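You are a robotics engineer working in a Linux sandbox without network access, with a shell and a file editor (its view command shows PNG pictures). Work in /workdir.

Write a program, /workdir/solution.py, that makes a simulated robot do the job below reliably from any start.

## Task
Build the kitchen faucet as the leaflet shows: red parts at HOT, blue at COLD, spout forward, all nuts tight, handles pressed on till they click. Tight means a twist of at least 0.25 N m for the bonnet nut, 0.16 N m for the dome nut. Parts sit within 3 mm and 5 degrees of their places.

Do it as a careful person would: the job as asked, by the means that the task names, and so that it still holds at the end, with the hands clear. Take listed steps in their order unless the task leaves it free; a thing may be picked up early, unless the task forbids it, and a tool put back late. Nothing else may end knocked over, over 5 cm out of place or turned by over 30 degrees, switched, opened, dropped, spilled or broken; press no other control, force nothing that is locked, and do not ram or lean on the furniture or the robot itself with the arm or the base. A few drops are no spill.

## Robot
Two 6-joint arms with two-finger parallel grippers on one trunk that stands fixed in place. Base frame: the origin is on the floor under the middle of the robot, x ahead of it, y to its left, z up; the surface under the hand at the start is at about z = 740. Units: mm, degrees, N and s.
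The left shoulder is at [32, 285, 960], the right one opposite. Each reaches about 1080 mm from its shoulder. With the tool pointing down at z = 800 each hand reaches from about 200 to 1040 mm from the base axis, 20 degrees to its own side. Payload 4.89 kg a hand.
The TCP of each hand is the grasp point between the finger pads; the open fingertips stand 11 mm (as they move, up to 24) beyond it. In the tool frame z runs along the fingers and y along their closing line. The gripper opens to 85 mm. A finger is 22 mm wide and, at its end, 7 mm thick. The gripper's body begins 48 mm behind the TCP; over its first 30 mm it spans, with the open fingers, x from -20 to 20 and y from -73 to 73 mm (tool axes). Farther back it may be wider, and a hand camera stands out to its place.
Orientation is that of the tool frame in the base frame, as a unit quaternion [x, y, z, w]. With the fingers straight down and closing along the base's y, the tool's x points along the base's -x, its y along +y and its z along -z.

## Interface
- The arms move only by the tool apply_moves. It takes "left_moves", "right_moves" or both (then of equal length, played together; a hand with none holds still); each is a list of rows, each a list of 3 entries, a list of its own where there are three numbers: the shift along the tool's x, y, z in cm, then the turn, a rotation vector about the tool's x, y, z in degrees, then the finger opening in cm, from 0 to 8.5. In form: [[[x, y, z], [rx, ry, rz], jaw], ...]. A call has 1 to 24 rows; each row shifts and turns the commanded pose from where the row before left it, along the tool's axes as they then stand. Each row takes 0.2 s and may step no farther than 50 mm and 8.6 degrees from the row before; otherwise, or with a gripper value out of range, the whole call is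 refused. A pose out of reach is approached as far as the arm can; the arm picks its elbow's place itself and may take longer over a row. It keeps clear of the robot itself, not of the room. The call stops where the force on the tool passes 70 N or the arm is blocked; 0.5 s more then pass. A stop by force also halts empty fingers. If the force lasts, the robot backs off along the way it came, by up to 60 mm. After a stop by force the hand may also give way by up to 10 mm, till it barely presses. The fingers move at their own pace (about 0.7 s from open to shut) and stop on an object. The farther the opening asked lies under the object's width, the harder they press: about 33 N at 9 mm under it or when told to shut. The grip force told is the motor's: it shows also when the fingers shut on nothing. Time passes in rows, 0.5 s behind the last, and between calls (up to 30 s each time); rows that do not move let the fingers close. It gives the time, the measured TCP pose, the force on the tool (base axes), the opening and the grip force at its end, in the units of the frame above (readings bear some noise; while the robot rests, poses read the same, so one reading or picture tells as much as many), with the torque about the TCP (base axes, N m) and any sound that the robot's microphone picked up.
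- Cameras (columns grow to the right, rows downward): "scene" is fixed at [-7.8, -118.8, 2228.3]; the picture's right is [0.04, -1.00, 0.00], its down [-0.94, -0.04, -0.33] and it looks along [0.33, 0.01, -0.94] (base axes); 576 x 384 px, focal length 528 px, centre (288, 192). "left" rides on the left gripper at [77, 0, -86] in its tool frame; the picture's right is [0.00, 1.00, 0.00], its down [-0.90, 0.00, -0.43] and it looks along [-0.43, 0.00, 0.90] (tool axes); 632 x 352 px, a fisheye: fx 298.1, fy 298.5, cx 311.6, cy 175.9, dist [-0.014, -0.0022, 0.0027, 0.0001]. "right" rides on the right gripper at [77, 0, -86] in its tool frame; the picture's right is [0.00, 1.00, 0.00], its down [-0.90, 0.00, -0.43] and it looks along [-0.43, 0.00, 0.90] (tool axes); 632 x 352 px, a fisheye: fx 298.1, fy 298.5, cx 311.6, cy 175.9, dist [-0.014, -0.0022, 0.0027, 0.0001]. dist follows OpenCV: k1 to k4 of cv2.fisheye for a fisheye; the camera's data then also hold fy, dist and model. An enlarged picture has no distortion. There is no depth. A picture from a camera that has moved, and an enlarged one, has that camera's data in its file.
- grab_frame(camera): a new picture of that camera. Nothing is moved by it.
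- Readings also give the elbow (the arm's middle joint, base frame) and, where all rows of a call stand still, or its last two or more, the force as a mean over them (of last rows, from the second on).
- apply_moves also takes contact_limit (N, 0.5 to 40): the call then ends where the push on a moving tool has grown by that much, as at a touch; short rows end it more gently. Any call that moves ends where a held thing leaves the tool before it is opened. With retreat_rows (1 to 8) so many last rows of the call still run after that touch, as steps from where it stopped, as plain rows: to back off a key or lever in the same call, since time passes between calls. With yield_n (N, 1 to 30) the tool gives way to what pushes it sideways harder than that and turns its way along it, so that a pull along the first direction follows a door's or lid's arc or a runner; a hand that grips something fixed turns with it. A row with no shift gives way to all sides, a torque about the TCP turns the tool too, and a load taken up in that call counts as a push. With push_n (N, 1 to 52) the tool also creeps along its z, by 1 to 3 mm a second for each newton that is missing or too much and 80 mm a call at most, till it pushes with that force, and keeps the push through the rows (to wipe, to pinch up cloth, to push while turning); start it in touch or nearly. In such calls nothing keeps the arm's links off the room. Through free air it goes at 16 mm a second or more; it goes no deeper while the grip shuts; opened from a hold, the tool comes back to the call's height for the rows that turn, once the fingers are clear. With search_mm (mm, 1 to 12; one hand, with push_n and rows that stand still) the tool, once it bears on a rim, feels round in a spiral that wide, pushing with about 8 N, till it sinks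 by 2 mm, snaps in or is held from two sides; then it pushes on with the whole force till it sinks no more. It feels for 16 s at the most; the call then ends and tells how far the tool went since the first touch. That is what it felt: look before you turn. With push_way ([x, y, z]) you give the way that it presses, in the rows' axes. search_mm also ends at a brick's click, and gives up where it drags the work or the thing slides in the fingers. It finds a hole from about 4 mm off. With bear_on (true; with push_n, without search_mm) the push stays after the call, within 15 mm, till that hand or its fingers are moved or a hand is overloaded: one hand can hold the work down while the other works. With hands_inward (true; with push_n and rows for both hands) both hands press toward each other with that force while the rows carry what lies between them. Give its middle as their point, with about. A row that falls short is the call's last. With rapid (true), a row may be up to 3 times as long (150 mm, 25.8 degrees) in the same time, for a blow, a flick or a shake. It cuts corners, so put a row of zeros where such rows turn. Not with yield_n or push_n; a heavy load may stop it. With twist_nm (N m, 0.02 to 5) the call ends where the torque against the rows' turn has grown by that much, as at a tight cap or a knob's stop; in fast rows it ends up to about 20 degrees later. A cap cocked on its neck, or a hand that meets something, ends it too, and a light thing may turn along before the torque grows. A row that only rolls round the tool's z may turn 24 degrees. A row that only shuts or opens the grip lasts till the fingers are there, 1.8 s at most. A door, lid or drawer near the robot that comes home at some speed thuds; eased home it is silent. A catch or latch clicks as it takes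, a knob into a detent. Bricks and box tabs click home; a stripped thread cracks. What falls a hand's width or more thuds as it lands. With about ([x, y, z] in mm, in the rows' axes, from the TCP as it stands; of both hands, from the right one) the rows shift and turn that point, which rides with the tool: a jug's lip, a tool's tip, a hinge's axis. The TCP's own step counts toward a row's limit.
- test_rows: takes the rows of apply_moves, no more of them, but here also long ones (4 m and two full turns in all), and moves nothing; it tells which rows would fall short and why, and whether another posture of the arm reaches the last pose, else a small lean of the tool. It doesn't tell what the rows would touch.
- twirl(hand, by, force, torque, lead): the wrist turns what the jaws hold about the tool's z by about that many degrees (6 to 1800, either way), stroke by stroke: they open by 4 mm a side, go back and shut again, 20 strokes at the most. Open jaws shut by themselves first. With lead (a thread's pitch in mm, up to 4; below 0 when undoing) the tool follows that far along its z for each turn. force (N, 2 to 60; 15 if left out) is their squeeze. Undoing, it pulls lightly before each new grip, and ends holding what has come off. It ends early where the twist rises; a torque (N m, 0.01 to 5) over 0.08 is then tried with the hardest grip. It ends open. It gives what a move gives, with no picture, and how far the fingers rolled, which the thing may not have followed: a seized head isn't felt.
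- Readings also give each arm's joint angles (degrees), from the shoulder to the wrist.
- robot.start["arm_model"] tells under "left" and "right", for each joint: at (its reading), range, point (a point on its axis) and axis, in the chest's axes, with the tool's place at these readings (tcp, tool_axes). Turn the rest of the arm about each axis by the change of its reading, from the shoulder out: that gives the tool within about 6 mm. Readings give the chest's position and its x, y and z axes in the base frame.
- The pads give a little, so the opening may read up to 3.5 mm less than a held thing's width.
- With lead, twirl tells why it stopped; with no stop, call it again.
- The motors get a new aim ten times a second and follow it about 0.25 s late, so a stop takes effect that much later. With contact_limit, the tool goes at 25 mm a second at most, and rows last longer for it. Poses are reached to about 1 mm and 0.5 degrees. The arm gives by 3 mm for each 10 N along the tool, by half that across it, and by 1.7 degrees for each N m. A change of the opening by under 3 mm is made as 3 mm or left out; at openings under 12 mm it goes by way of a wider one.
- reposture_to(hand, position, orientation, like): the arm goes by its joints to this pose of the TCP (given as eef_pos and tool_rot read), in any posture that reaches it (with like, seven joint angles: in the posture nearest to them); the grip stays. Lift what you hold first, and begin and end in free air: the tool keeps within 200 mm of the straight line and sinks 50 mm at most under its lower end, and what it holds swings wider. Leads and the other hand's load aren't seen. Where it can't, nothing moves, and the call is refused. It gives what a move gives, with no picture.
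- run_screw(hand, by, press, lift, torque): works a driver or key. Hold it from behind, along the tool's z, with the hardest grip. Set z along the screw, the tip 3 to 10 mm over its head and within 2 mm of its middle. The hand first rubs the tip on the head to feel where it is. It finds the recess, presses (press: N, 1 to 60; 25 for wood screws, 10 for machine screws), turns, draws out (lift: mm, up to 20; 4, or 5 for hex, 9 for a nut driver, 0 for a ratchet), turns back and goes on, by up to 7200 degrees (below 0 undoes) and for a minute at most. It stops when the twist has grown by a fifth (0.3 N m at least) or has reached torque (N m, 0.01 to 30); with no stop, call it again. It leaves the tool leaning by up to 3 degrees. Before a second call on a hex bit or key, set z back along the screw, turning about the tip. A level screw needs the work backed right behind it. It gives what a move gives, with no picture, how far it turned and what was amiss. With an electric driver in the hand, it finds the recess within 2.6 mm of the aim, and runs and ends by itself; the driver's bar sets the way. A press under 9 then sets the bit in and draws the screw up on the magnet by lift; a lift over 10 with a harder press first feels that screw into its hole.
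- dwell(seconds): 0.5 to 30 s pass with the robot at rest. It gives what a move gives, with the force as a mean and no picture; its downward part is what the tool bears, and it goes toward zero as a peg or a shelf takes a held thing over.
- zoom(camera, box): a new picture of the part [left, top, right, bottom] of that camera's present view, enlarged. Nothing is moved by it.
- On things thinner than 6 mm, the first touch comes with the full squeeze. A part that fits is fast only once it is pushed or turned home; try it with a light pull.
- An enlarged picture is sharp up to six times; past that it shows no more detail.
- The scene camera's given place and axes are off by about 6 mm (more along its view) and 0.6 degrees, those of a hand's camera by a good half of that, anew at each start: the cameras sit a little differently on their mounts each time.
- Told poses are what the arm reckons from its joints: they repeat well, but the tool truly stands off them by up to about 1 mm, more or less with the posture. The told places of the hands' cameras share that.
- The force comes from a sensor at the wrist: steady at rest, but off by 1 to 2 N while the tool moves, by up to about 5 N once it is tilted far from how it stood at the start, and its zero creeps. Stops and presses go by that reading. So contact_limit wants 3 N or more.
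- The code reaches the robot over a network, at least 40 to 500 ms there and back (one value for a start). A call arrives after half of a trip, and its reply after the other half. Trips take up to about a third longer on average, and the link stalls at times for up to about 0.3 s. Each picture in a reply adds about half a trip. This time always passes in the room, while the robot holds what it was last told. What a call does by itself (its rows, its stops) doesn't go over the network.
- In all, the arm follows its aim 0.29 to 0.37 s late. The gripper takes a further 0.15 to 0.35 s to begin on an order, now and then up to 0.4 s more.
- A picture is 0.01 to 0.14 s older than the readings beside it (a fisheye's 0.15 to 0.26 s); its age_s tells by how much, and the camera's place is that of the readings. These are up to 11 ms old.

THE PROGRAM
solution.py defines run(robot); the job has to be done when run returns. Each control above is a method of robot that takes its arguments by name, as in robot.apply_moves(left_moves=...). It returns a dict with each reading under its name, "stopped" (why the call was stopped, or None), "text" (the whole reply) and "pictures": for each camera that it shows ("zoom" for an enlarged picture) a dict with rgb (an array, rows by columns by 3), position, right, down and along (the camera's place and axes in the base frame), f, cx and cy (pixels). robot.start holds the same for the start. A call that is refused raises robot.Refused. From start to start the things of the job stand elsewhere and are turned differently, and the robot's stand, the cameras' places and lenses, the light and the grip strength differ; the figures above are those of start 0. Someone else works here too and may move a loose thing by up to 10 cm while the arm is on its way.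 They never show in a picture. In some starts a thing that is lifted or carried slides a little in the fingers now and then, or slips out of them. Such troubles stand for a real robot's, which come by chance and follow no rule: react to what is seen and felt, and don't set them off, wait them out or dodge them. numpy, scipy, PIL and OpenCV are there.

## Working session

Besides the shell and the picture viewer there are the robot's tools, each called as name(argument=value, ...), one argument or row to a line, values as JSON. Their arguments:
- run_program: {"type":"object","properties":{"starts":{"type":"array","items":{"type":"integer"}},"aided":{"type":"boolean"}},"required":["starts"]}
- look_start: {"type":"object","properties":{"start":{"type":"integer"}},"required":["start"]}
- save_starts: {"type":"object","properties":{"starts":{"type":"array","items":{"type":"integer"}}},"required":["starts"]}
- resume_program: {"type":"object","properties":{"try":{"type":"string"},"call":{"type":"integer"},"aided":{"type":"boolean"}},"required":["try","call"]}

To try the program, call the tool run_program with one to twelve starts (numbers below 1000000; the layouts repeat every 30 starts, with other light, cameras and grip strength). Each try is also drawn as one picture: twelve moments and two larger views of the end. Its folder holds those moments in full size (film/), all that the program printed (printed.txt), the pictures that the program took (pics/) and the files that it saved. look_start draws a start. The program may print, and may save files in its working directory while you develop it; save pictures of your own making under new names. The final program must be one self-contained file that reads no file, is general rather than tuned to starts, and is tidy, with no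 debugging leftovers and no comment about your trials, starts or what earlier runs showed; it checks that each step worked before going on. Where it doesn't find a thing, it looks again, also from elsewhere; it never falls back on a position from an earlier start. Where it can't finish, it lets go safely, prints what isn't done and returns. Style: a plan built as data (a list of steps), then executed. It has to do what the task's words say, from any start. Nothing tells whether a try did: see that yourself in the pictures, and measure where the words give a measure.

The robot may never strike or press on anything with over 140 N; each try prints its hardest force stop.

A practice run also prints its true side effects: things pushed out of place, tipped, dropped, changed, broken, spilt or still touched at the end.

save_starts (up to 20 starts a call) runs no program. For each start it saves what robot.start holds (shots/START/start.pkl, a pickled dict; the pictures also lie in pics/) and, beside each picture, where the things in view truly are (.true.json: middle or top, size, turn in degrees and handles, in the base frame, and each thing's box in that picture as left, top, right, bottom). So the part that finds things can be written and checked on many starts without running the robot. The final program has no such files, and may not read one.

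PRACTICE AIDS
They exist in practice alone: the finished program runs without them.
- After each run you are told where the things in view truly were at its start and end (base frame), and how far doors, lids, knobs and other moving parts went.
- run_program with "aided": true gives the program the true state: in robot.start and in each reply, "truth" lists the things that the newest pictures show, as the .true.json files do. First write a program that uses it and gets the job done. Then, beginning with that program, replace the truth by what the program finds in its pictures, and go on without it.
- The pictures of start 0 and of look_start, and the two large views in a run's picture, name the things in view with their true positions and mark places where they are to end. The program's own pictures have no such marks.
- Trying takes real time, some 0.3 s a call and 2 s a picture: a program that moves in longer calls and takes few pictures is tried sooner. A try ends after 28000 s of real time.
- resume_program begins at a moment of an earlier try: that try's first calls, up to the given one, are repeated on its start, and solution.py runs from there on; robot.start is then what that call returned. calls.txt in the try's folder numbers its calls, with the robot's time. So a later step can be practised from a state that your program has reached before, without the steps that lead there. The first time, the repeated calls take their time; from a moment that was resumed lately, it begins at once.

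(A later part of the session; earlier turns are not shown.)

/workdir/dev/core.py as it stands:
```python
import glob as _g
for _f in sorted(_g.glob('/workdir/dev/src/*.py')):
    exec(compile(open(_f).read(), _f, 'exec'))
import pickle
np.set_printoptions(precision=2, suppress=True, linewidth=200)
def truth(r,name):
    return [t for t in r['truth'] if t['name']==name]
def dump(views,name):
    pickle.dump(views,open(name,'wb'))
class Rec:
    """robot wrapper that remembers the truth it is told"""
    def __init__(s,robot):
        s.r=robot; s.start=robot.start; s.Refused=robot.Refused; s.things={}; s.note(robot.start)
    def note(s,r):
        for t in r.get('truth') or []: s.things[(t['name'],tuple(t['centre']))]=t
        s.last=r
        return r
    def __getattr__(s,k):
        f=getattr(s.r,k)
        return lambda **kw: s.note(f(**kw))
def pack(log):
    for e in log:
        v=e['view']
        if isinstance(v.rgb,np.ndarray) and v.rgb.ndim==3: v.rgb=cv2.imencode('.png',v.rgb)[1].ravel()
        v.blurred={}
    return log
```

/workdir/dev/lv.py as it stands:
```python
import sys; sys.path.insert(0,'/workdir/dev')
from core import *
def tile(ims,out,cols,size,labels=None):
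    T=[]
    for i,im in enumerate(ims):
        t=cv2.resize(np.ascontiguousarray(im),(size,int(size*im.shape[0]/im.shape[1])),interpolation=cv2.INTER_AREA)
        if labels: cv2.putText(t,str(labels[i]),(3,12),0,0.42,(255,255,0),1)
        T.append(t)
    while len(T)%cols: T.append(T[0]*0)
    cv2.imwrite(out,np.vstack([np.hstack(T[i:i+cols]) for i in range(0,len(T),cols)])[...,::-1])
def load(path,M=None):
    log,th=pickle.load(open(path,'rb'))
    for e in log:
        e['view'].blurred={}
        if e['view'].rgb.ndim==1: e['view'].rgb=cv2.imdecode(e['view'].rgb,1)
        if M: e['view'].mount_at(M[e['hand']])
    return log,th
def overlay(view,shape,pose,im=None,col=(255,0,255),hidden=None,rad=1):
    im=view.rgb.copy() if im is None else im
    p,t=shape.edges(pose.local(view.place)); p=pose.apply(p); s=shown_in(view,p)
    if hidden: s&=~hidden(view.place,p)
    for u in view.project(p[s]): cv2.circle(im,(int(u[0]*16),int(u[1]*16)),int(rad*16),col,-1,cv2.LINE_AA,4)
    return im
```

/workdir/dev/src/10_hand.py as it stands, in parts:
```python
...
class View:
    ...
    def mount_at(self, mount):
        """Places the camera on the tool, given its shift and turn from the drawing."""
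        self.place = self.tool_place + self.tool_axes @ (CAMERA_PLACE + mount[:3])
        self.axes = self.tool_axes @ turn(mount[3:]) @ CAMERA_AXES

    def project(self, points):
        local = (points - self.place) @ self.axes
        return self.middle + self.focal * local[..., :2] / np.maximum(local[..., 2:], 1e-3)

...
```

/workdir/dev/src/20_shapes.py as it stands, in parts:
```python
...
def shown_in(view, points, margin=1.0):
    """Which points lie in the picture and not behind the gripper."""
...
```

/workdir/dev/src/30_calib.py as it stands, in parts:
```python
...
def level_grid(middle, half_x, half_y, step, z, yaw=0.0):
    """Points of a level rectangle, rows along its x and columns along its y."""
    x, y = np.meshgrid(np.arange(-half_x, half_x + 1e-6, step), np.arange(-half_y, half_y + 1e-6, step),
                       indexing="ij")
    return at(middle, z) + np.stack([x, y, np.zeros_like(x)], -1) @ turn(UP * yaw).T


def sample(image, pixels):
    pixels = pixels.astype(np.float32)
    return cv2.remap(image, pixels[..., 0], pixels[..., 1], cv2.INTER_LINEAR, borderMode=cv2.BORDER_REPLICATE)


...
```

run_program(
  starts=[0,1,2,4,8,10,12],
  aided=true,
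)

```text
start 0: the program ran to its end; ended at 31 s after 21 calls; force stops 0; side effects: none; picture: runs/014_start0/film.png
truly, at the start (base frame, mm): faucet body middle [550.0, -6.0, 789.0], turned -92.0 degrees; seat washer middle [649.0, 276.0, 743.0], turned 86.0 degrees; hot cartridge middle [448.0, -299.0, 763.0], turned 35.0 degrees; valve cover middle [539.0, 249.0, 758.0], turned -104.0 degrees; seat washer middle [422.0, -232.0, 743.0], turned -57.0 degrees; cold cartridge middle [433.0, 389.0, 763.0], turned -40.0 degrees; valve cover middle [737.0, -255.0, 758.0], turned 166.0 degrees; slip ring middle [386.0, 95.0, 757.0], turned -90.0 degrees; swing spout middle [669.0, -508.0, 775.0], turned 0.0 degrees; slip ring middle [386.0, 25.0, 757.0], turned -90.0 degrees; bonnet nut middle [386.0, 233.0, 747.0], turned -74.0 degrees; hot handle middle [368.0, -357.0, 753.0], turned -131.0 degrees; bonnet nut middle [356.0, -142.0, 747.0], turned -54.0 degrees; cold handle middle [444.0, 307.0, 753.0], turned -100.0 degrees; dome nut middle [675.0, 349.0, 751.0], turned -85.0 degrees; spout rest middle [620.0, -428.0, 763.0], turned -105.0 degrees
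truly, at the end (base frame, mm): faucet body middle [550.0, -6.0, 789.0], turned -92.0 degrees; seat washer middle [649.0, 276.0, 743.0], turned 86.0 degrees; hot cartridge middle [448.0, -299.0, 763.0], turned 35.0 degrees; valve cover middle [539.0, 249.0, 758.0], turned -104.0 degrees; seat washer middle [422.0, -232.0, 743.0], turned -57.0 degrees; cold cartridge middle [433.0, 389.0, 763.0], turned -40.0 degrees; valve cover middle [737.0, -255.0, 758.0], turned 166.0 degrees; slip ring middle [386.0, 95.0, 757.0], turned -90.0 degrees; swing spout middle [669.0, -508.0, 775.0], turned 0.0 degrees; slip ring middle [386.0, 25.0, 757.0], turned -90.0 degrees; bonnet nut middle [386.0, 233.0, 747.0], turned -74.0 degrees; hot handle middle [368.0, -357.0, 753.0], turned -131.0 degrees; bonnet nut middle [356.0, -142.0, 747.0], turned -54.0 degrees; cold handle middle [444.0, 307.0, 753.0], turned -100.0 degrees; dome nut middle [675.0, 349.0, 751.0], turned -85.0 degrees; spout rest middle [620.0, -428.0, 763.0], turned -105.0 degrees

start 1: the program ran to its end; ended at 31 s after 21 calls; force stops 0; side effects: none; picture: runs/014_start1/film.png
truly, at the start (base frame, mm): faucet body middle [515.0, 100.0, 789.0], turned -90.0 degrees; seat washer middle [352.0, 426.0, 743.0], turned 96.0 degrees; hot cartridge middle [630.0, -205.0, 763.0], turned 61.0 degrees; valve cover middle [451.0, 528.0, 758.0], turned 106.0 degrees; seat washer middle [516.0, -146.0, 743.0], turned -146.0 degrees; cold cartridge middle [389.0, 101.0, 763.0], turned 150.0 degrees; valve cover middle [660.0, -66.0, 758.0], turned 164.0 degrees; slip ring middle [305.0, 168.0, 757.0], turned -85.0 degrees; swing spout middle [359.0, -317.0, 775.0], turned -72.0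 degrees; slip ring middle [311.0, 98.0, 757.0], turned -85.0 degrees; bonnet nut middle [502.0, 357.0, 747.0], turned -47.0 degrees; hot handle middle [335.0, -184.0, 753.0], turned -61.0 degrees; bonnet nut middle [309.0, -78.0, 747.0], turned -133.0 degrees; cold handle middle [421.0, 414.0, 753.0], turned 17.0 degrees; dome nut middle [521.0, 438.0, 751.0], turned 104.0 degrees; leaflet middle [767.0, 207.0, 873.0], turned -78.0 degrees
truly, at the end (base frame, mm): faucet body middle [515.0, 100.0, 789.0], turned -90.0 degrees; seat washer middle [352.0, 426.0, 743.0], turned 96.0 degrees; hot cartridge middle [630.0, -205.0, 763.0], turned 61.0 degrees; valve cover middle [451.0, 528.0, 758.0], turned 106.0 degrees; seat washer middle [516.0, -146.0, 743.0], turned -146.0 degrees; cold cartridge middle [389.0, 101.0, 763.0], turned 150.0 degrees; valve cover middle [660.0, -66.0, 758.0], turned 164.0 degrees; slip ring middle [305.0, 168.0, 757.0], turned -85.0 degrees; swing spout middle [359.0, -317.0, 775.0], turned -72.0 degrees; slip ring middle [311.0, 98.0, 757.0], turned -85.0 degrees; bonnet nut middle [502.0, 357.0, 747.0], turned -47.0 degrees; hot handle middle [335.0, -184.0, 753.0], turned -61.0 degrees; bonnet nut middle [309.0, -78.0, 747.0], turned -133.0 degrees; cold handle middle [421.0, 414.0, 753.0], turned 17.0 degrees; dome nut middle [521.0, 438.0, 751.0], turned 104.0 degrees; spout rest middle [460.0, -305.0, 763.0], turned -66.0 degrees

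start 2: the program ran to its end; ended at 31 s after 21 calls; force stops 0; side effects: none; picture: runs/014_start2/film.png
truly, at the start (base frame, mm): faucet body middle [544.0, 71.0, 789.0], turned -90.0 degrees; seat washer middle [451.0, 328.0, 743.0], turned -144.0 degrees; hot cartridge middle [363.0, -111.0, 763.0], turned -33.0 degrees; valve cover middle [578.0, 297.0, 758.0], turned -60.0 degrees; seat washer middle [337.0, 176.0, 743.0], turned 167.0 degrees; cold cartridge middle [323.0, 334.0, 763.0], turned -50.0 degrees; valve cover middle [342.0, -179.0, 758.0], turned -32.0 degrees; slip ring middle [370.0, 99.0, 757.0], turned -101.0 degrees; swing spout middle [551.0, -338.0, 766.0], turned -113.0 degrees; slip ring middle [357.0, 31.0, 757.0], turned -101.0 degrees; bonnet nut middle [423.0, 240.0, 747.0], turned -98.0 degrees; hot handle middle [343.0, -343.0, 753.0], turned 12.0 degrees; bonnet nut middle [498.0, -156.0, 747.0], turned -80.0 degrees; cold handle middle [322.0, 263.0, 753.0], turned 76.0 degrees; dome nut middle [562.0, 466.0, 751.0], turned 76.0 degrees; leaflet middle [766.0, 183.0, 873.0], turned -81.0 degrees
truly, at the end (base frame, mm): faucet body middle [544.0, 71.0, 789.0], turned -90.0 degrees; seat washer middle [451.0, 328.0, 743.0], turned -144.0 degrees; hot cartridge middle [363.0, -111.0, 763.0], turned -33.0 degrees; valve cover middle [578.0, 297.0, 758.0], turned -60.0 degrees; seat washer middle [337.0, 176.0, 743.0], turned 167.0 degrees; cold cartridge middle [323.0, 334.0, 763.0], turned -50.0 degrees; valve cover middle [342.0, -179.0, 758.0], turned -32.0 degrees; slip ring middle [370.0, 99.0, 757.0], turned -101.0 degrees; swing spout middle [551.0, -338.0, 766.0], turned -113.0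 degrees; slip ring middle [357.0, 31.0, 757.0], turned -101.0 degrees; bonnet nut middle [423.0, 240.0, 747.0], turned -98.0 degrees; hot handle middle [343.0, -343.0, 753.0], turned 12.0 degrees; bonnet nut middle [498.0, -156.0, 747.0], turned -80.0 degrees; cold handle middle [322.0, 263.0, 753.0], turned 76.0 degrees; dome nut middle [562.0, 466.0, 751.0], turned 76.0 degrees; spout rest middle [616.0, -275.0, 763.0], turned -84.0 degrees

start 4: the program ran to its end; ended at 29 s after 21 calls; force stops 0; side effects: none; picture: runs/014_start4/film.png
truly, at the start (base frame, mm): faucet body middle [598.0, -31.0, 789.0], turned -88.0 degrees; seat washer middle [575.0, 169.0, 743.0], turned -144.0 degrees; hot cartridge middle [691.0, -252.0, 763.0], turned 102.0 degrees; valve cover middle [653.0, 206.0, 758.0], turned 169.0 degrees; seat washer middle [453.0, -72.0, 743.0], turned -178.0 degrees; cold cartridge middle [381.0, 374.0, 763.0], turned -108.0 degrees; valve cover middle [343.0, -292.0, 758.0], turned -62.0 degrees; slip ring middle [398.0, 74.0, 757.0], turned -86.0 degrees; swing spout middle [607.0, -357.0, 787.0], turned -112.0 degrees; slip ring middle [403.0, 4.0, 757.0], turned -86.0 degrees; bonnet nut middle [580.0, 205.0, 747.0], turned -103.0 degrees; hot handle middle [352.0, -158.0, 753.0], turned 75.0 degrees; bonnet nut middle [437.0, -191.0, 747.0], turned -8.0 degrees; cold handle middle [376.0, 222.0, 753.0], turned 101.0 degrees; dome nut middle [593.0, 419.0, 751.0], turned -21.0 degrees; spout rest middle [622.0, -325.0, 763.0], turned -95.0 degrees
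truly, at the end (base frame, mm): faucet body middle [598.0, -31.0, 789.0], turned -88.0 degrees; seat washer middle [575.0, 169.0, 743.0], turned -144.0 degrees; hot cartridge middle [691.0, -252.0, 763.0], turned 102.0 degrees; valve cover middle [653.0, 206.0, 758.0], turned 169.0 degrees; seat washer middle [453.0, -72.0, 743.0], turned -178.0 degrees; cold cartridge middle [381.0, 374.0, 763.0], turned -108.0 degrees; valve cover middle [343.0, -292.0, 758.0], turned -62.0 degrees; slip ring middle [398.0, 74.0, 757.0], turned -86.0 degrees; swing spout middle [607.0, -357.0, 787.0], turned -112.0 degrees; slip ring middle [403.0, 4.0, 757.0], turned -86.0 degrees; bonnet nut middle [580.0, 205.0, 747.0], turned -103.0 degrees; hot handle middle [352.0, -158.0, 753.0], turned 75.0 degrees; bonnet nut middle [437.0, -191.0, 747.0], turned -8.0 degrees; cold handle middle [376.0, 222.0, 753.0], turned 101.0 degrees; dome nut middle [593.0, 419.0, 751.0], turned -21.0 degrees; spout rest middle [622.0, -325.0, 763.0], turned -95.0 degrees

start 8: the program ran to its end; ended at 26 s after 21 calls; force stops 0; side effects: none; picture: runs/014_start8/film.png
truly, at the start (base frame, mm): faucet body middle [706.0, 14.0, 789.0], turned -86.0 degrees; seat washer middle [543.0, 40.0, 743.0], turned 179.0 degrees; hot cartridge middle [532.0, -413.0, 763.0], turned 48.0 degrees; valve cover middle [776.0, 293.0, 758.0], turned 171.0 degrees; seat washer middle [513.0, -152.0, 749.0], turned -81.0 degrees; cold cartridge middle [611.0, 216.0, 763.0], turned 32.0 degrees; valve cover middle [667.0, -209.0, 758.0], turned -63.0 degrees; slip ring middle [457.0, -20.0, 757.0], turned -81.0 degrees; swing spout middle [774.0, -404.0, 772.0], turned -99.0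 degrees; slip ring middle [469.0, -89.0, 757.0], turned -81.0 degrees; bonnet nut middle [572.0, 125.0, 747.0], turned 31.0 degrees; hot handle middle [450.0, -242.0, 753.0], turned -91.0 degrees; bonnet nut middle [548.0, -260.0, 747.0], turned -147.0 degrees; cold handle middle [565.0, 322.0, 753.0], turned 135.0 degrees; dome nut middle [789.0, 404.0, 751.0], turned 5.0 degrees; washer board middle [463.0, -54.0, 747.0], turned -81.0 degrees
truly, at the end (base frame, mm): faucet body middle [706.0, 14.0, 789.0], turned -86.0 degrees; seat washer middle [543.0, 40.0, 743.0], turned 179.0 degrees; hot cartridge middle [532.0, -413.0, 763.0], turned 48.0 degrees; valve cover middle [776.0, 293.0, 758.0], turned 171.0 degrees; seat washer middle [513.0, -152.0, 749.0], turned -81.0 degrees; cold cartridge middle [611.0, 216.0, 763.0], turned 32.0 degrees; valve cover middle [667.0, -209.0, 758.0], turned -63.0 degrees; slip ring middle [457.0, -20.0, 757.0], turned -81.0 degrees; swing spout middle [774.0, -404.0, 772.0], turned -99.0 degrees; slip ring middle [469.0, -89.0, 757.0], turned -81.0 degrees; bonnet nut middle [572.0, 125.0, 747.0], turned 31.0 degrees; hot handle middle [450.0, -242.0, 753.0], turned -91.0 degrees; bonnet nut middle [548.0, -260.0, 747.0], turned -147.0 degrees; cold handle middle [565.0, 322.0, 753.0], turned 135.0 degrees; dome nut middle [789.0, 404.0, 751.0], turned 5.0 degrees; spout rest middle [719.0, -382.0, 763.0], turned -73.0 degrees

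start 10: the program ran to its end; ended at 29 s after 21 calls; force stops 0; side effects: none; picture: runs/014_start10/film.png
truly, at the start (base frame, mm): faucet body middle [545.0, 16.0, 789.0], turned -92.0 degrees; seat washer middle [398.0, 130.0, 743.0], turned -114.0 degrees; hot cartridge middle [341.0, -407.0, 763.0], turned -41.0 degrees; valve cover middle [501.0, 460.0, 758.0], turned -96.0 degrees; seat washer middle [440.0, 251.0, 743.0], turned -133.0 degrees; cold cartridge middle [323.0, 385.0, 763.0], turned -156.0 degrees; valve cover middle [683.0, -225.0, 758.0], turned 103.0 degrees; slip ring middle [302.0, 151.0, 757.0], turned -89.0 degrees; swing spout middle [489.0, -300.0, 766.0], turned -10.0 degrees; slip ring middle [303.0, 81.0, 757.0], turned -89.0 degrees; bonnet nut middle [595.0, 267.0, 747.0], turned 70.0 degrees; hot handle middle [303.0, -204.0, 753.0], turned -99.0 degrees; bonnet nut middle [334.0, -88.0, 747.0], turned 95.0 degrees; cold handle middle [389.0, 321.0, 753.0], turned -51.0 degrees; dome nut middle [652.0, 359.0, 751.0], turned 143.0 degrees; spout rest middle [493.0, -336.0, 763.0], turned -96.0 degrees
truly, at the end (base frame, mm): faucet body middle [545.0, 16.0, 789.0], turned -92.0 degrees; seat washer middle [398.0, 130.0, 743.0], turned -114.0 degrees; hot cartridge middle [341.0, -407.0, 763.0], turned -41.0 degrees; valve cover middle [501.0, 460.0, 758.0], turned -96.0 degrees; seat washer middle [440.0, 251.0, 743.0], turned -133.0 degrees; cold cartridge middle [323.0, 385.0, 763.0], turned -156.0 degrees; valve cover middle [683.0, -225.0, 758.0], turned 103.0 degrees; slip ring middle [302.0, 151.0, 757.0], turned -89.0 degrees; swing spout middle [489.0, -300.0, 766.0], turned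 -10.0 degrees; slip ring middle [303.0, 81.0, 757.0], turned -89.0 degrees; bonnet nut middle [595.0, 267.0, 747.0], turned 70.0 degrees; hot handle middle [303.0, -204.0, 753.0], turned -99.0 degrees; bonnet nut middle [334.0, -88.0, 747.0], turned 95.0 degrees; cold handle middle [389.0, 321.0, 753.0], turned -51.0 degrees; dome nut middle [652.0, 359.0, 751.0], turned 143.0 degrees; spout rest middle [493.0, -336.0, 763.0], turned -96.0 degrees

start 12: the program ran to its end; ended at 28 s after 21 calls; force stops 0; side effects: none; picture: runs/014_start12/film.png
truly, at the start (base frame, mm): faucet body middle [506.0, -44.0, 789.0], turned -99.0 degrees; seat washer middle [229.0, 275.0, 743.0], turned 38.0 degrees; hot cartridge middle [500.0, -350.0, 763.0], turned 94.0 degrees; valve cover middle [430.0, 207.0, 758.0], turned -88.0 degrees; seat washer middle [326.0, -100.0, 743.0], turned -128.0 degrees; cold cartridge middle [364.0, 89.0, 763.0], turned 146.0 degrees; valve cover middle [639.0, -258.0, 758.0], turned -3.0 degrees; slip ring middle [234.0, -43.0, 757.0], turned -89.0 degrees; swing spout middle [451.0, -518.0, 766.0], turned 107.0 degrees; slip ring middle [236.0, -113.0, 757.0], turned -89.0 degrees; bonnet nut middle [585.0, 193.0, 747.0], turned 140.0 degrees; hot handle middle [251.0, -320.0, 753.0], turned -73.0 degrees; bonnet nut middle [376.0, -302.0, 747.0], turned -86.0 degrees; cold handle middle [319.0, 155.0, 753.0], turned 6.0 degrees; dome nut middle [522.0, 307.0, 751.0], turned -22.0 degrees; spout rest middle [453.0, -435.0, 763.0], turned -90.0 degrees
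truly, at the end (base frame, mm): faucet body middle [506.0, -44.0, 789.0], turned -99.0 degrees; seat washer middle [229.0, 275.0, 743.0], turned 38.0 degrees; hot cartridge middle [500.0, -350.0, 763.0], turned 94.0 degrees; valve cover middle [430.0, 207.0, 758.0], turned -88.0 degrees; seat washer middle [326.0, -100.0, 743.0], turned -128.0 degrees; cold cartridge middle [364.0, 89.0, 763.0], turned 146.0 degrees; valve cover middle [639.0, -258.0, 758.0], turned -3.0 degrees; slip ring middle [234.0, -43.0, 757.0], turned -89.0 degrees; swing spout middle [451.0, -518.0, 766.0], turned 107.0 degrees; slip ring middle [236.0, -113.0, 757.0], turned -89.0 degrees; bonnet nut middle [585.0, 193.0, 747.0], turned 140.0 degrees; hot handle middle [251.0, -320.0, 753.0], turned -73.0 degrees; bonnet nut middle [376.0, -302.0, 747.0], turned -86.0 degrees; cold handle middle [319.0, 155.0, 753.0], turned 6.0 degrees; dome nut middle [522.0, 307.0, 751.0], turned -22.0 degrees; spout rest middle [453.0, -435.0, 763.0], turned -90.0 degrees
```

run_program(
  starts=[13,14,15,16,17,18,19],
  aided=true,
)

```text
start 13: the program ran to its end; ended at 31 s after 21 calls; force stops 0; side effects: none; picture: runs/015_start13/film.png
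truly, at the start (base frame, mm): faucet body middle [493.0, -21.0, 789.0], turned -90.0 degrees; seat washer middle [418.0, 244.0, 743.0], turned -39.0 degrees; hot cartridge middle [639.0, -226.0, 763.0], turned -2.0 degrees; valve cover middle [515.0, 227.0, 758.0], turned -38.0 degrees; seat washer middle [273.0, 114.0, 743.0], turned -176.0 degrees; cold cartridge middle [519.0, 355.0, 763.0], turned 104.0 degrees; valve cover middle [453.0, -267.0, 758.0], turned -30.0 degrees; slip ring middle [306.0, -78.0, 757.0], turned -91.0 degrees; swing spout middle [545.0, -480.0, 766.0], turned 77.0 degrees; slip ring middle [305.0, -148.0, 757.0], turned -91.0 degrees; bonnet nut middle [350.0, 109.0, 747.0], turned 80.0 degrees; hot handle middle [333.0, -315.0, 753.0], turned -132.0 degrees; bonnet nut middle [539.0, -255.0, 747.0], turned -35.0 degrees; cold handle middle [366.0, 362.0, 753.0], turned 155.0 degrees; dome nut middle [645.0, 315.0, 751.0], turned 31.0 degrees; leaflet middle [777.0, 42.0, 873.0], turned -95.0 degrees
truly, at the end (base frame, mm): faucet body middle [493.0, -21.0, 789.0], turned -90.0 degrees; seat washer middle [418.0, 244.0, 743.0], turned -39.0 degrees; hot cartridge middle [639.0, -226.0, 763.0], turned -2.0 degrees; valve cover middle [515.0, 227.0, 758.0], turned -38.0 degrees; seat washer middle [273.0, 114.0, 743.0], turned -176.0 degrees; cold cartridge middle [519.0, 355.0, 763.0], turned 104.0 degrees; valve cover middle [453.0, -267.0, 758.0], turned -30.0 degrees; slip ring middle [306.0, -78.0, 757.0], turned -91.0 degrees; swing spout middle [545.0, -480.0, 766.0], turned 77.0 degrees; slip ring middle [305.0, -148.0, 757.0], turned -91.0 degrees; bonnet nut middle [350.0, 109.0, 747.0], turned 80.0 degrees; hot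 handle middle [333.0, -315.0, 753.0], turned -132.0 degrees; bonnet nut middle [539.0, -255.0, 747.0], turned -35.0 degrees; cold handle middle [366.0, 362.0, 753.0], turned 155.0 degrees; dome nut middle [645.0, 315.0, 751.0], turned 31.0 degrees; spout rest middle [520.0, -424.0, 763.0], turned -104.0 degrees

start 14: the program ran to its end; ended at 29 s after 21 calls; force stops 0; side effects: none; picture: runs/015_start14/film.png
truly, at the start (base frame, mm): faucet body middle [503.0, 16.0, 789.0], turned -77.0 degrees; seat washer middle [339.0, 17.0, 743.0], turned -178.0 degrees; hot cartridge middle [591.0, -262.0, 763.0], turned 89.0 degrees; valve cover middle [343.0, 209.0, 758.0], turned -37.0 degrees; seat washer middle [351.0, -245.0, 743.0], turned 79.0 degrees; cold cartridge middle [290.0, 417.0, 763.0], turned -128.0 degrees; valve cover middle [492.0, -225.0, 758.0], turned 87.0 degrees; slip ring middle [256.0, 53.0, 757.0], turned -94.0 degrees; swing spout middle [469.0, -460.0, 775.0], turned -78.0 degrees; slip ring middle [250.0, -17.0, 757.0], turned -94.0 degrees; bonnet nut middle [422.0, 231.0, 747.0], turned -155.0 degrees; hot handle middle [337.0, -318.0, 753.0], turned 47.0 degrees; bonnet nut middle [311.0, -157.0, 747.0], turned 167.0 degrees; cold handle middle [316.0, 325.0, 753.0], turned -90.0 degrees; dome nut middle [535.0, 317.0, 751.0], turned 50.0 degrees; spout rest middle [504.0, -430.0, 763.0], turned -122.0 degrees
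truly, at the end (base frame, mm): faucet body middle [503.0, 16.0, 789.0], turned -77.0 degrees; seat washer middle [339.0, 17.0, 743.0], turned -178.0 degrees; hot cartridge middle [591.0, -262.0, 763.0], turned 89.0 degrees; valve cover middle [343.0, 209.0, 758.0], turned -37.0 degrees; seat washer middle [351.0, -245.0, 743.0], turned 79.0 degrees; cold cartridge middle [290.0, 417.0, 763.0], turned -128.0 degrees; valve cover middle [492.0, -225.0, 758.0], turned 87.0 degrees; slip ring middle [256.0, 53.0, 757.0], turned -94.0 degrees; swing spout middle [469.0, -460.0, 775.0], turned -78.0 degrees; slip ring middle [250.0, -17.0, 757.0], turned -94.0 degrees; bonnet nut middle [422.0, 231.0, 747.0], turned -155.0 degrees; hot handle middle [337.0, -318.0, 753.0], turned 47.0 degrees; bonnet nut middle [311.0, -157.0, 747.0], turned 167.0 degrees; cold handle middle [316.0, 325.0, 753.0], turned -90.0 degrees; dome nut middle [535.0, 317.0, 751.0], turned 50.0 degrees; spout rest middle [504.0, -430.0, 763.0], turned -122.0 degrees

start 15: the program ran to its end; ended at 28 s after 21 calls; force stops 0; side effects: none; picture: runs/015_start15/film.png
truly, at the start (base frame, mm): faucet body middle [515.0, 100.0, 789.0], turned -90.0 degrees; seat washer middle [468.0, 289.0, 743.0], turned -19.0 degrees; hot cartridge middle [317.0, -113.0, 763.0], turned 102.0 degrees; valve cover middle [553.0, 325.0, 758.0], turned 151.0 degrees; seat washer middle [395.0, 189.0, 743.0], turned 90.0 degrees; cold cartridge middle [402.0, 272.0, 763.0], turned 80.0 degrees; valve cover middle [554.0, -190.0, 758.0], turned 154.0 degrees; slip ring middle [328.0, 131.0, 757.0], turned -88.0 degrees; swing spout middle [496.0, -378.0, 766.0], turned -88.0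 degrees; slip ring middle [331.0, 61.0, 757.0], turned -88.0 degrees; bonnet nut middle [457.0, 350.0, 747.0], turned 12.0 degrees; hot handle middle [310.0, -236.0, 753.0], turned 102.0 degrees; bonnet nut middle [448.0, -119.0, 747.0], turned -64.0 degrees; cold handle middle [379.0, 421.0, 753.0], turned -41.0 degrees; dome nut middle [520.0, 534.0, 751.0], turned -157.0 degrees; spout rest middle [502.0, -285.0, 763.0], turned -90.0 degrees
truly, at the end (base frame, mm): faucet body middle [515.0, 100.0, 789.0], turned -90.0 degrees; seat washer middle [468.0, 289.0, 743.0], turned -19.0 degrees; hot cartridge middle [317.0, -113.0, 763.0], turned 102.0 degrees; valve cover middle [553.0, 325.0, 758.0], turned 151.0 degrees; seat washer middle [395.0, 189.0, 743.0], turned 90.0 degrees; cold cartridge middle [402.0, 272.0, 763.0], turned 80.0 degrees; valve cover middle [554.0, -190.0, 758.0], turned 154.0 degrees; slip ring middle [328.0, 131.0, 757.0], turned -88.0 degrees; swing spout middle [496.0, -378.0, 766.0], turned -88.0 degrees; slip ring middle [331.0, 61.0, 757.0], turned -88.0 degrees; bonnet nut middle [457.0, 350.0, 747.0], turned 12.0 degrees; hot handle middle [310.0, -236.0, 753.0], turned 102.0 degrees; bonnet nut middle [448.0, -119.0, 747.0], turned -64.0 degrees; cold handle middle [379.0, 421.0, 753.0], turned -41.0 degrees; dome nut middle [520.0, 534.0, 751.0], turned -157.0 degrees; spout rest middle [502.0, -285.0, 763.0], turned -90.0 degrees

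start 16: the program ran to its end; ended at 34 s after 21 calls; force stops 0; side effects: none; picture: runs/015_start16/film.png
truly, at the start (base frame, mm): faucet body middle [487.0, 33.0, 789.0], turned -95.0 degrees; seat washer middle [343.0, -9.0, 743.0], turned -111.0 degrees; hot cartridge middle [241.0, -195.0, 763.0], turned -119.0 degrees; valve cover middle [503.0, 311.0, 758.0], turned -42.0 degrees; seat washer middle [259.0, 202.0, 743.0], turned 147.0 degrees; cold cartridge middle [430.0, 381.0, 763.0], turned -162.0 degrees; valve cover middle [351.0, -197.0, 758.0], turned -155.0 degrees; slip ring middle [265.0, 57.0, 757.0], turned -89.0 degrees; swing spout middle [454.0, -330.0, 766.0], turned 14.0 degrees; slip ring middle [267.0, -13.0, 757.0], turned -89.0 degrees; bonnet nut middle [410.0, 289.0, 747.0], turned -64.0 degrees; hot handle middle [345.0, -279.0, 753.0], turned 149.0 degrees; bonnet nut middle [526.0, -180.0, 747.0], turned -119.0 degrees; cold handle middle [266.0, 382.0, 753.0], turned 91.0 degrees; dome nut middle [571.0, 421.0, 751.0], turned -54.0 degrees; leaflet middle [727.0, 109.0, 873.0], turned -89.0 degrees
truly, at the end (base frame, mm): faucet body middle [487.0, 33.0, 789.0], turned -95.0 degrees; seat washer middle [343.0, -9.0, 743.0], turned -111.0 degrees; hot cartridge middle [241.0, -195.0, 763.0], turned -119.0 degrees; valve cover middle [503.0, 311.0, 758.0], turned -42.0 degrees; seat washer middle [259.0, 202.0, 743.0], turned 147.0 degrees; cold cartridge middle [430.0, 381.0, 763.0], turned -162.0 degrees; valve cover middle [351.0, -197.0, 758.0], turned -155.0 degrees; slip ring middle [265.0, 57.0, 757.0], turned -89.0 degrees; swing spout middle [454.0, -330.0, 766.0], turned 14.0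 degrees; slip ring middle [267.0, -13.0, 757.0], turned -89.0 degrees; bonnet nut middle [410.0, 289.0, 747.0], turned -64.0 degrees; hot handle middle [345.0, -279.0, 753.0], turned 149.0 degrees; bonnet nut middle [526.0, -180.0, 747.0], turned -119.0 degrees; cold handle middle [266.0, 382.0, 753.0], turned 91.0 degrees; dome nut middle [571.0, 421.0, 751.0], turned -54.0 degrees; spout rest middle [506.0, -346.0, 763.0], turned -64.0 degrees

start 17: the program ran to its end; ended at 34 s after 21 calls; force stops 0; side effects: none; picture: runs/015_start17/film.png
truly, at the start (base frame, mm): faucet body middle [609.0, 54.0, 789.0], turned -78.0 degrees; seat washer middle [631.0, 289.0, 743.0], turned 90.0 degrees; hot cartridge middle [471.0, -34.0, 763.0], turned 92.0 degrees; valve cover middle [492.0, 424.0, 758.0], turned 125.0 degrees; seat washer middle [433.0, 27.0, 743.0], turned -137.0 degrees; cold cartridge middle [326.0, 418.0, 763.0], turned -49.0 degrees; valve cover middle [565.0, -430.0, 758.0], turned 89.0 degrees; slip ring middle [353.0, 26.0, 757.0], turned -97.0 degrees; swing spout middle [691.0, -311.0, 766.0], turned -112.0 degrees; slip ring middle [344.0, -44.0, 757.0], turned -97.0 degrees; bonnet nut middle [383.0, 164.0, 747.0], turned -179.0 degrees; hot handle middle [351.0, -239.0, 753.0], turned -101.0 degrees; bonnet nut middle [447.0, -162.0, 747.0], turned 166.0 degrees; cold handle middle [348.0, 278.0, 753.0], turned 97.0 degrees; dome nut middle [424.0, 315.0, 751.0], turned 1.0 degrees; spout rest middle [579.0, -336.0, 763.0], turned -88.0 degrees
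truly, at the end (base frame, mm): faucet body middle [609.0, 54.0, 789.0], turned -78.0 degrees; seat washer middle [631.0, 289.0, 743.0], turned 90.0 degrees; hot cartridge middle [471.0, -34.0, 763.0], turned 92.0 degrees; valve cover middle [492.0, 424.0, 758.0], turned 125.0 degrees; seat washer middle [433.0, 27.0, 743.0], turned -137.0 degrees; cold cartridge middle [326.0, 418.0, 763.0], turned -49.0 degrees; valve cover middle [565.0, -430.0, 758.0], turned 89.0 degrees; slip ring middle [353.0, 26.0, 757.0], turned -97.0 degrees; swing spout middle [691.0, -311.0, 766.0], turned -112.0 degrees; slip ring middle [344.0, -44.0, 757.0], turned -97.0 degrees; bonnet nut middle [383.0, 164.0, 747.0], turned -179.0 degrees; hot handle middle [351.0, -239.0, 753.0], turned -101.0 degrees; bonnet nut middle [447.0, -162.0, 747.0], turned 166.0 degrees; cold handle middle [348.0, 278.0, 753.0], turned 97.0 degrees; dome nut middle [424.0, 315.0, 751.0], turned 1.0 degrees; spout rest middle [579.0, -336.0, 763.0], turned -88.0 degrees

start 18: the program ran to its end; ended at 36 s after 21 calls; force stops 0; side effects: none; picture: runs/015_start18/film.png
truly, at the start (base frame, mm): faucet body middle [526.0, 146.0, 789.0], turned -85.0 degrees; seat washer middle [396.0, 389.0, 743.0], turned 80.0 degrees; hot cartridge middle [543.0, -242.0, 763.0], turned -48.0 degrees; valve cover middle [433.0, 455.0, 758.0], turned 95.0 degrees; seat washer middle [324.0, -6.0, 743.0], turned 3.0 degrees; cold cartridge middle [393.0, 139.0, 763.0], turned 143.0 degrees; valve cover middle [382.0, -4.0, 758.0], turned 170.0 degrees; slip ring middle [256.0, 145.0, 757.0], turned -96.0 degrees; swing spout middle [484.0, -405.0, 766.0], turned 127.0 degrees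; slip ring middle [249.0, 76.0, 757.0], turned -96.0 degrees; bonnet nut middle [368.0, 375.0, 747.0], turned 161.0 degrees; hot handle middle [292.0, -140.0, 753.0], turned 120.0 degrees; bonnet nut middle [505.0, -131.0, 747.0], turned -11.0 degrees; cold handle middle [336.0, 305.0, 753.0], turned -4.0 degrees; dome nut middle [282.0, 474.0, 751.0], turned -59.0 degrees; spout rest middle [413.0, -319.0, 763.0], turned -87.0 degrees
truly, at the end (base frame, mm): faucet body middle [526.0, 146.0, 789.0], turned -85.0 degrees; seat washer middle [396.0, 389.0, 743.0], turned 80.0 degrees; hot cartridge middle [543.0, -242.0, 763.0], turned -48.0 degrees; valve cover middle [433.0, 455.0, 758.0], turned 95.0 degrees; seat washer middle [324.0, -6.0, 743.0], turned 3.0 degrees; cold cartridge middle [393.0, 139.0, 763.0], turned 143.0 degrees; valve cover middle [382.0, -4.0, 758.0], turned 170.0 degrees; slip ring middle [256.0, 145.0, 757.0], turned -96.0 degrees; swing spout middle [484.0, -405.0, 766.0], turned 127.0 degrees; slip ring middle [249.0, 76.0, 757.0], turned -96.0 degrees; bonnet nut middle [368.0, 375.0, 747.0], turned 161.0 degrees; hot handle middle [292.0, -140.0, 753.0], turned 120.0 degrees; bonnet nut middle [505.0, -131.0, 747.0], turned -11.0 degrees; cold handle middle [336.0, 305.0, 753.0], turned -4.0 degrees; dome nut middle [282.0, 474.0, 751.0], turned -59.0 degrees; spout rest middle [413.0, -319.0, 763.0], turned -87.0 degrees

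start 19: the program ran to its end; ended at 29 s after 21 calls; force stops 0; side effects: none; picture: runs/015_start19/film.png
truly, at the start (base frame, mm): faucet body middle [541.0, 16.0, 789.0], turned -96.0 degrees; seat washer middle [381.0, 323.0, 743.0], turned -131.0 degrees; hot cartridge middle [447.0, -229.0, 763.0], turned -12.0 degrees; valve cover middle [489.0, 330.0, 758.0], turned 92.0 degrees; seat washer middle [397.0, -30.0, 743.0], turned 60.0 degrees; cold cartridge middle [566.0, 326.0, 763.0], turned -108.0 degrees; valve cover middle [559.0, -218.0, 758.0], turned -147.0 degrees; slip ring middle [305.0, 122.0, 757.0], turned -92.0 degrees; swing spout middle [625.0, -416.0, 775.0], turned 52.0 degrees; slip ring middle [302.0, 52.0, 757.0], turned -92.0 degrees; bonnet nut middle [391.0, 214.0, 747.0], turned -148.0 degrees; hot handle middle [320.0, -177.0, 753.0], turned 78.0 degrees; bonnet nut middle [409.0, -115.0, 747.0], turned 94.0 degrees; cold handle middle [423.0, 386.0, 753.0], turned 87.0 degrees; dome nut middle [638.0, 333.0, 751.0], turned 126.0 degrees; leaflet middle [795.0, -22.0, 873.0], turned -96.0 degrees
truly, at the end (base frame, mm): faucet body middle [541.0, 16.0, 789.0], turned -96.0 degrees; seat washer middle [381.0, 323.0, 743.0], turned -131.0 degrees; hot cartridge middle [447.0, -229.0, 763.0], turned -12.0 degrees; valve cover middle [489.0, 330.0, 758.0], turned 92.0 degrees; seat washer middle [397.0, -30.0, 743.0], turned 60.0 degrees; cold cartridge middle [566.0, 326.0, 763.0], turned -108.0 degrees; valve cover middle [559.0, -218.0, 758.0], turned -147.0 degrees; slip ring middle [305.0, 122.0, 757.0], turned -92.0 degrees; swing spout middle [625.0, -416.0, 775.0], turned 52.0 degrees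; slip ring middle [302.0, 52.0, 757.0], turned -92.0 degrees; bonnet nut middle [391.0, 214.0, 747.0], turned -148.0 degrees; hot handle middle [320.0, -177.0, 753.0], turned 78.0 degrees; bonnet nut middle [409.0, -115.0, 747.0], turned 94.0 degrees; cold handle middle [423.0, 386.0, 753.0], turned 87.0 degrees; dome nut middle [638.0, 333.0, 751.0], turned 126.0 degrees; spout rest middle [597.0, -360.0, 763.0], turned -62.0 degrees
```

```bash
cd /workdir && cat > dev/data.py <<'E'
import sys; sys.path.insert(0,'/workdir/dev')
from lv import *
import glob, json
def survey(s):
    d=[p for p in sorted(glob.glob(f'/workdir/runs/*_start{s}')) if p.split('/')[-1][:3] in('009','014','015')][0]
    log,th=pickle.load(open(d+'/log.pkl','rb'))
    V=[]
    for e in log:
        if e['tag']=='survey':
            v=e['view']; v.blurred={}; v.rgb=cv2.imdecode(v.rgb,1); v.mount_at(np.zeros(6)); V.append(v)
    return V,th[0]
E
cat > /tmp/a.py <<'E'
import sys; sys.path.insert(0,'/workdir/dev')
from data import *
ims=[]
for s in range(20):
    V,th=survey(s)
    g=level_grid([550,0],430,680,2,750)
    acc=np.zeros(g.shape); w=np.zeros(g.shape[:2])
    for v in V:
        sh=shown_in(v,g.reshape(-1,3),6).reshape(w.shape)
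        d=g-v.place; k=sh*np.exp(-np.hypot(d[...,0],d[...,1])/25)
        acc+=sample(v.rgb,v.project(g))*k[...,None]; w+=k
    ims.append((acc/np.maximum(w,1e-12)[...,None])[::-1,::-1].astype(np.uint8))
    print(s,sorted(set(t['name'] for t in th)-{'seat washer','faucet body','hot cartridge','cold cartridge','valve cover','slip ring','swing spout','bonnet nut','hot handle','cold handle','dome nut'}),len(th),[ (t['centre'],t['size']) for t in th if 'putty' in t['name']])
tile(ims[:12],'/tmp/s.png',3,660,list(range(12)))
tile(ims[12:],'/tmp/s2.png',3,660,list(range(12,20)))
E
time python3 /tmp/a.py
```

```text
0 ['leaflet', 'spout rest', 'washer board'] 18 []
1 ['leaflet', 'spout rest', 'washer board'] 18 []
2 ['leaflet', 'spout rest', 'washer board'] 18 []
3 ['leaflet', 'sink putty box', 'spout rest', 'washer board'] 19 [([830.0, 510.0, 775.0], [90.0, 55.0, 70.0])]
4 ['spout rest', 'washer board'] 17 []
5 ['leaflet', 'spout rest', 'washer board'] 18 []
6 ['spout rest', 'washer board'] 17 []
7 ['leaflet', 'spout rest', 'washer board'] 18 []
8 ['spout rest', 'washer board'] 17 []
9 ['leaflet', 'spout rest', 'washer board'] 18 []
10 ['spout rest', 'washer board'] 17 []
11 ['leaflet', 'spout rest', 'washer board'] 18 []
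12 ['leaflet', 'spout rest', 'washer board'] 18 []
13 ['leaflet', 'spout rest', 'washer board'] 18 []
14 ['leaflet', 'spout rest', 'washer board'] 18 []
15 ['leaflet', 'spout rest', 'washer board'] 18 []
16 ['leaflet', 'spout rest', 'washer board'] 18 []
17 ['spout rest', 'washer board'] 17 []
18 ['leaflet', 'spout rest'] 17 []
19 ['leaflet', 'spout rest', 'washer board'] 18 []
real	0m40.252s
user	0m57.661s
sys	0m1.425s
```

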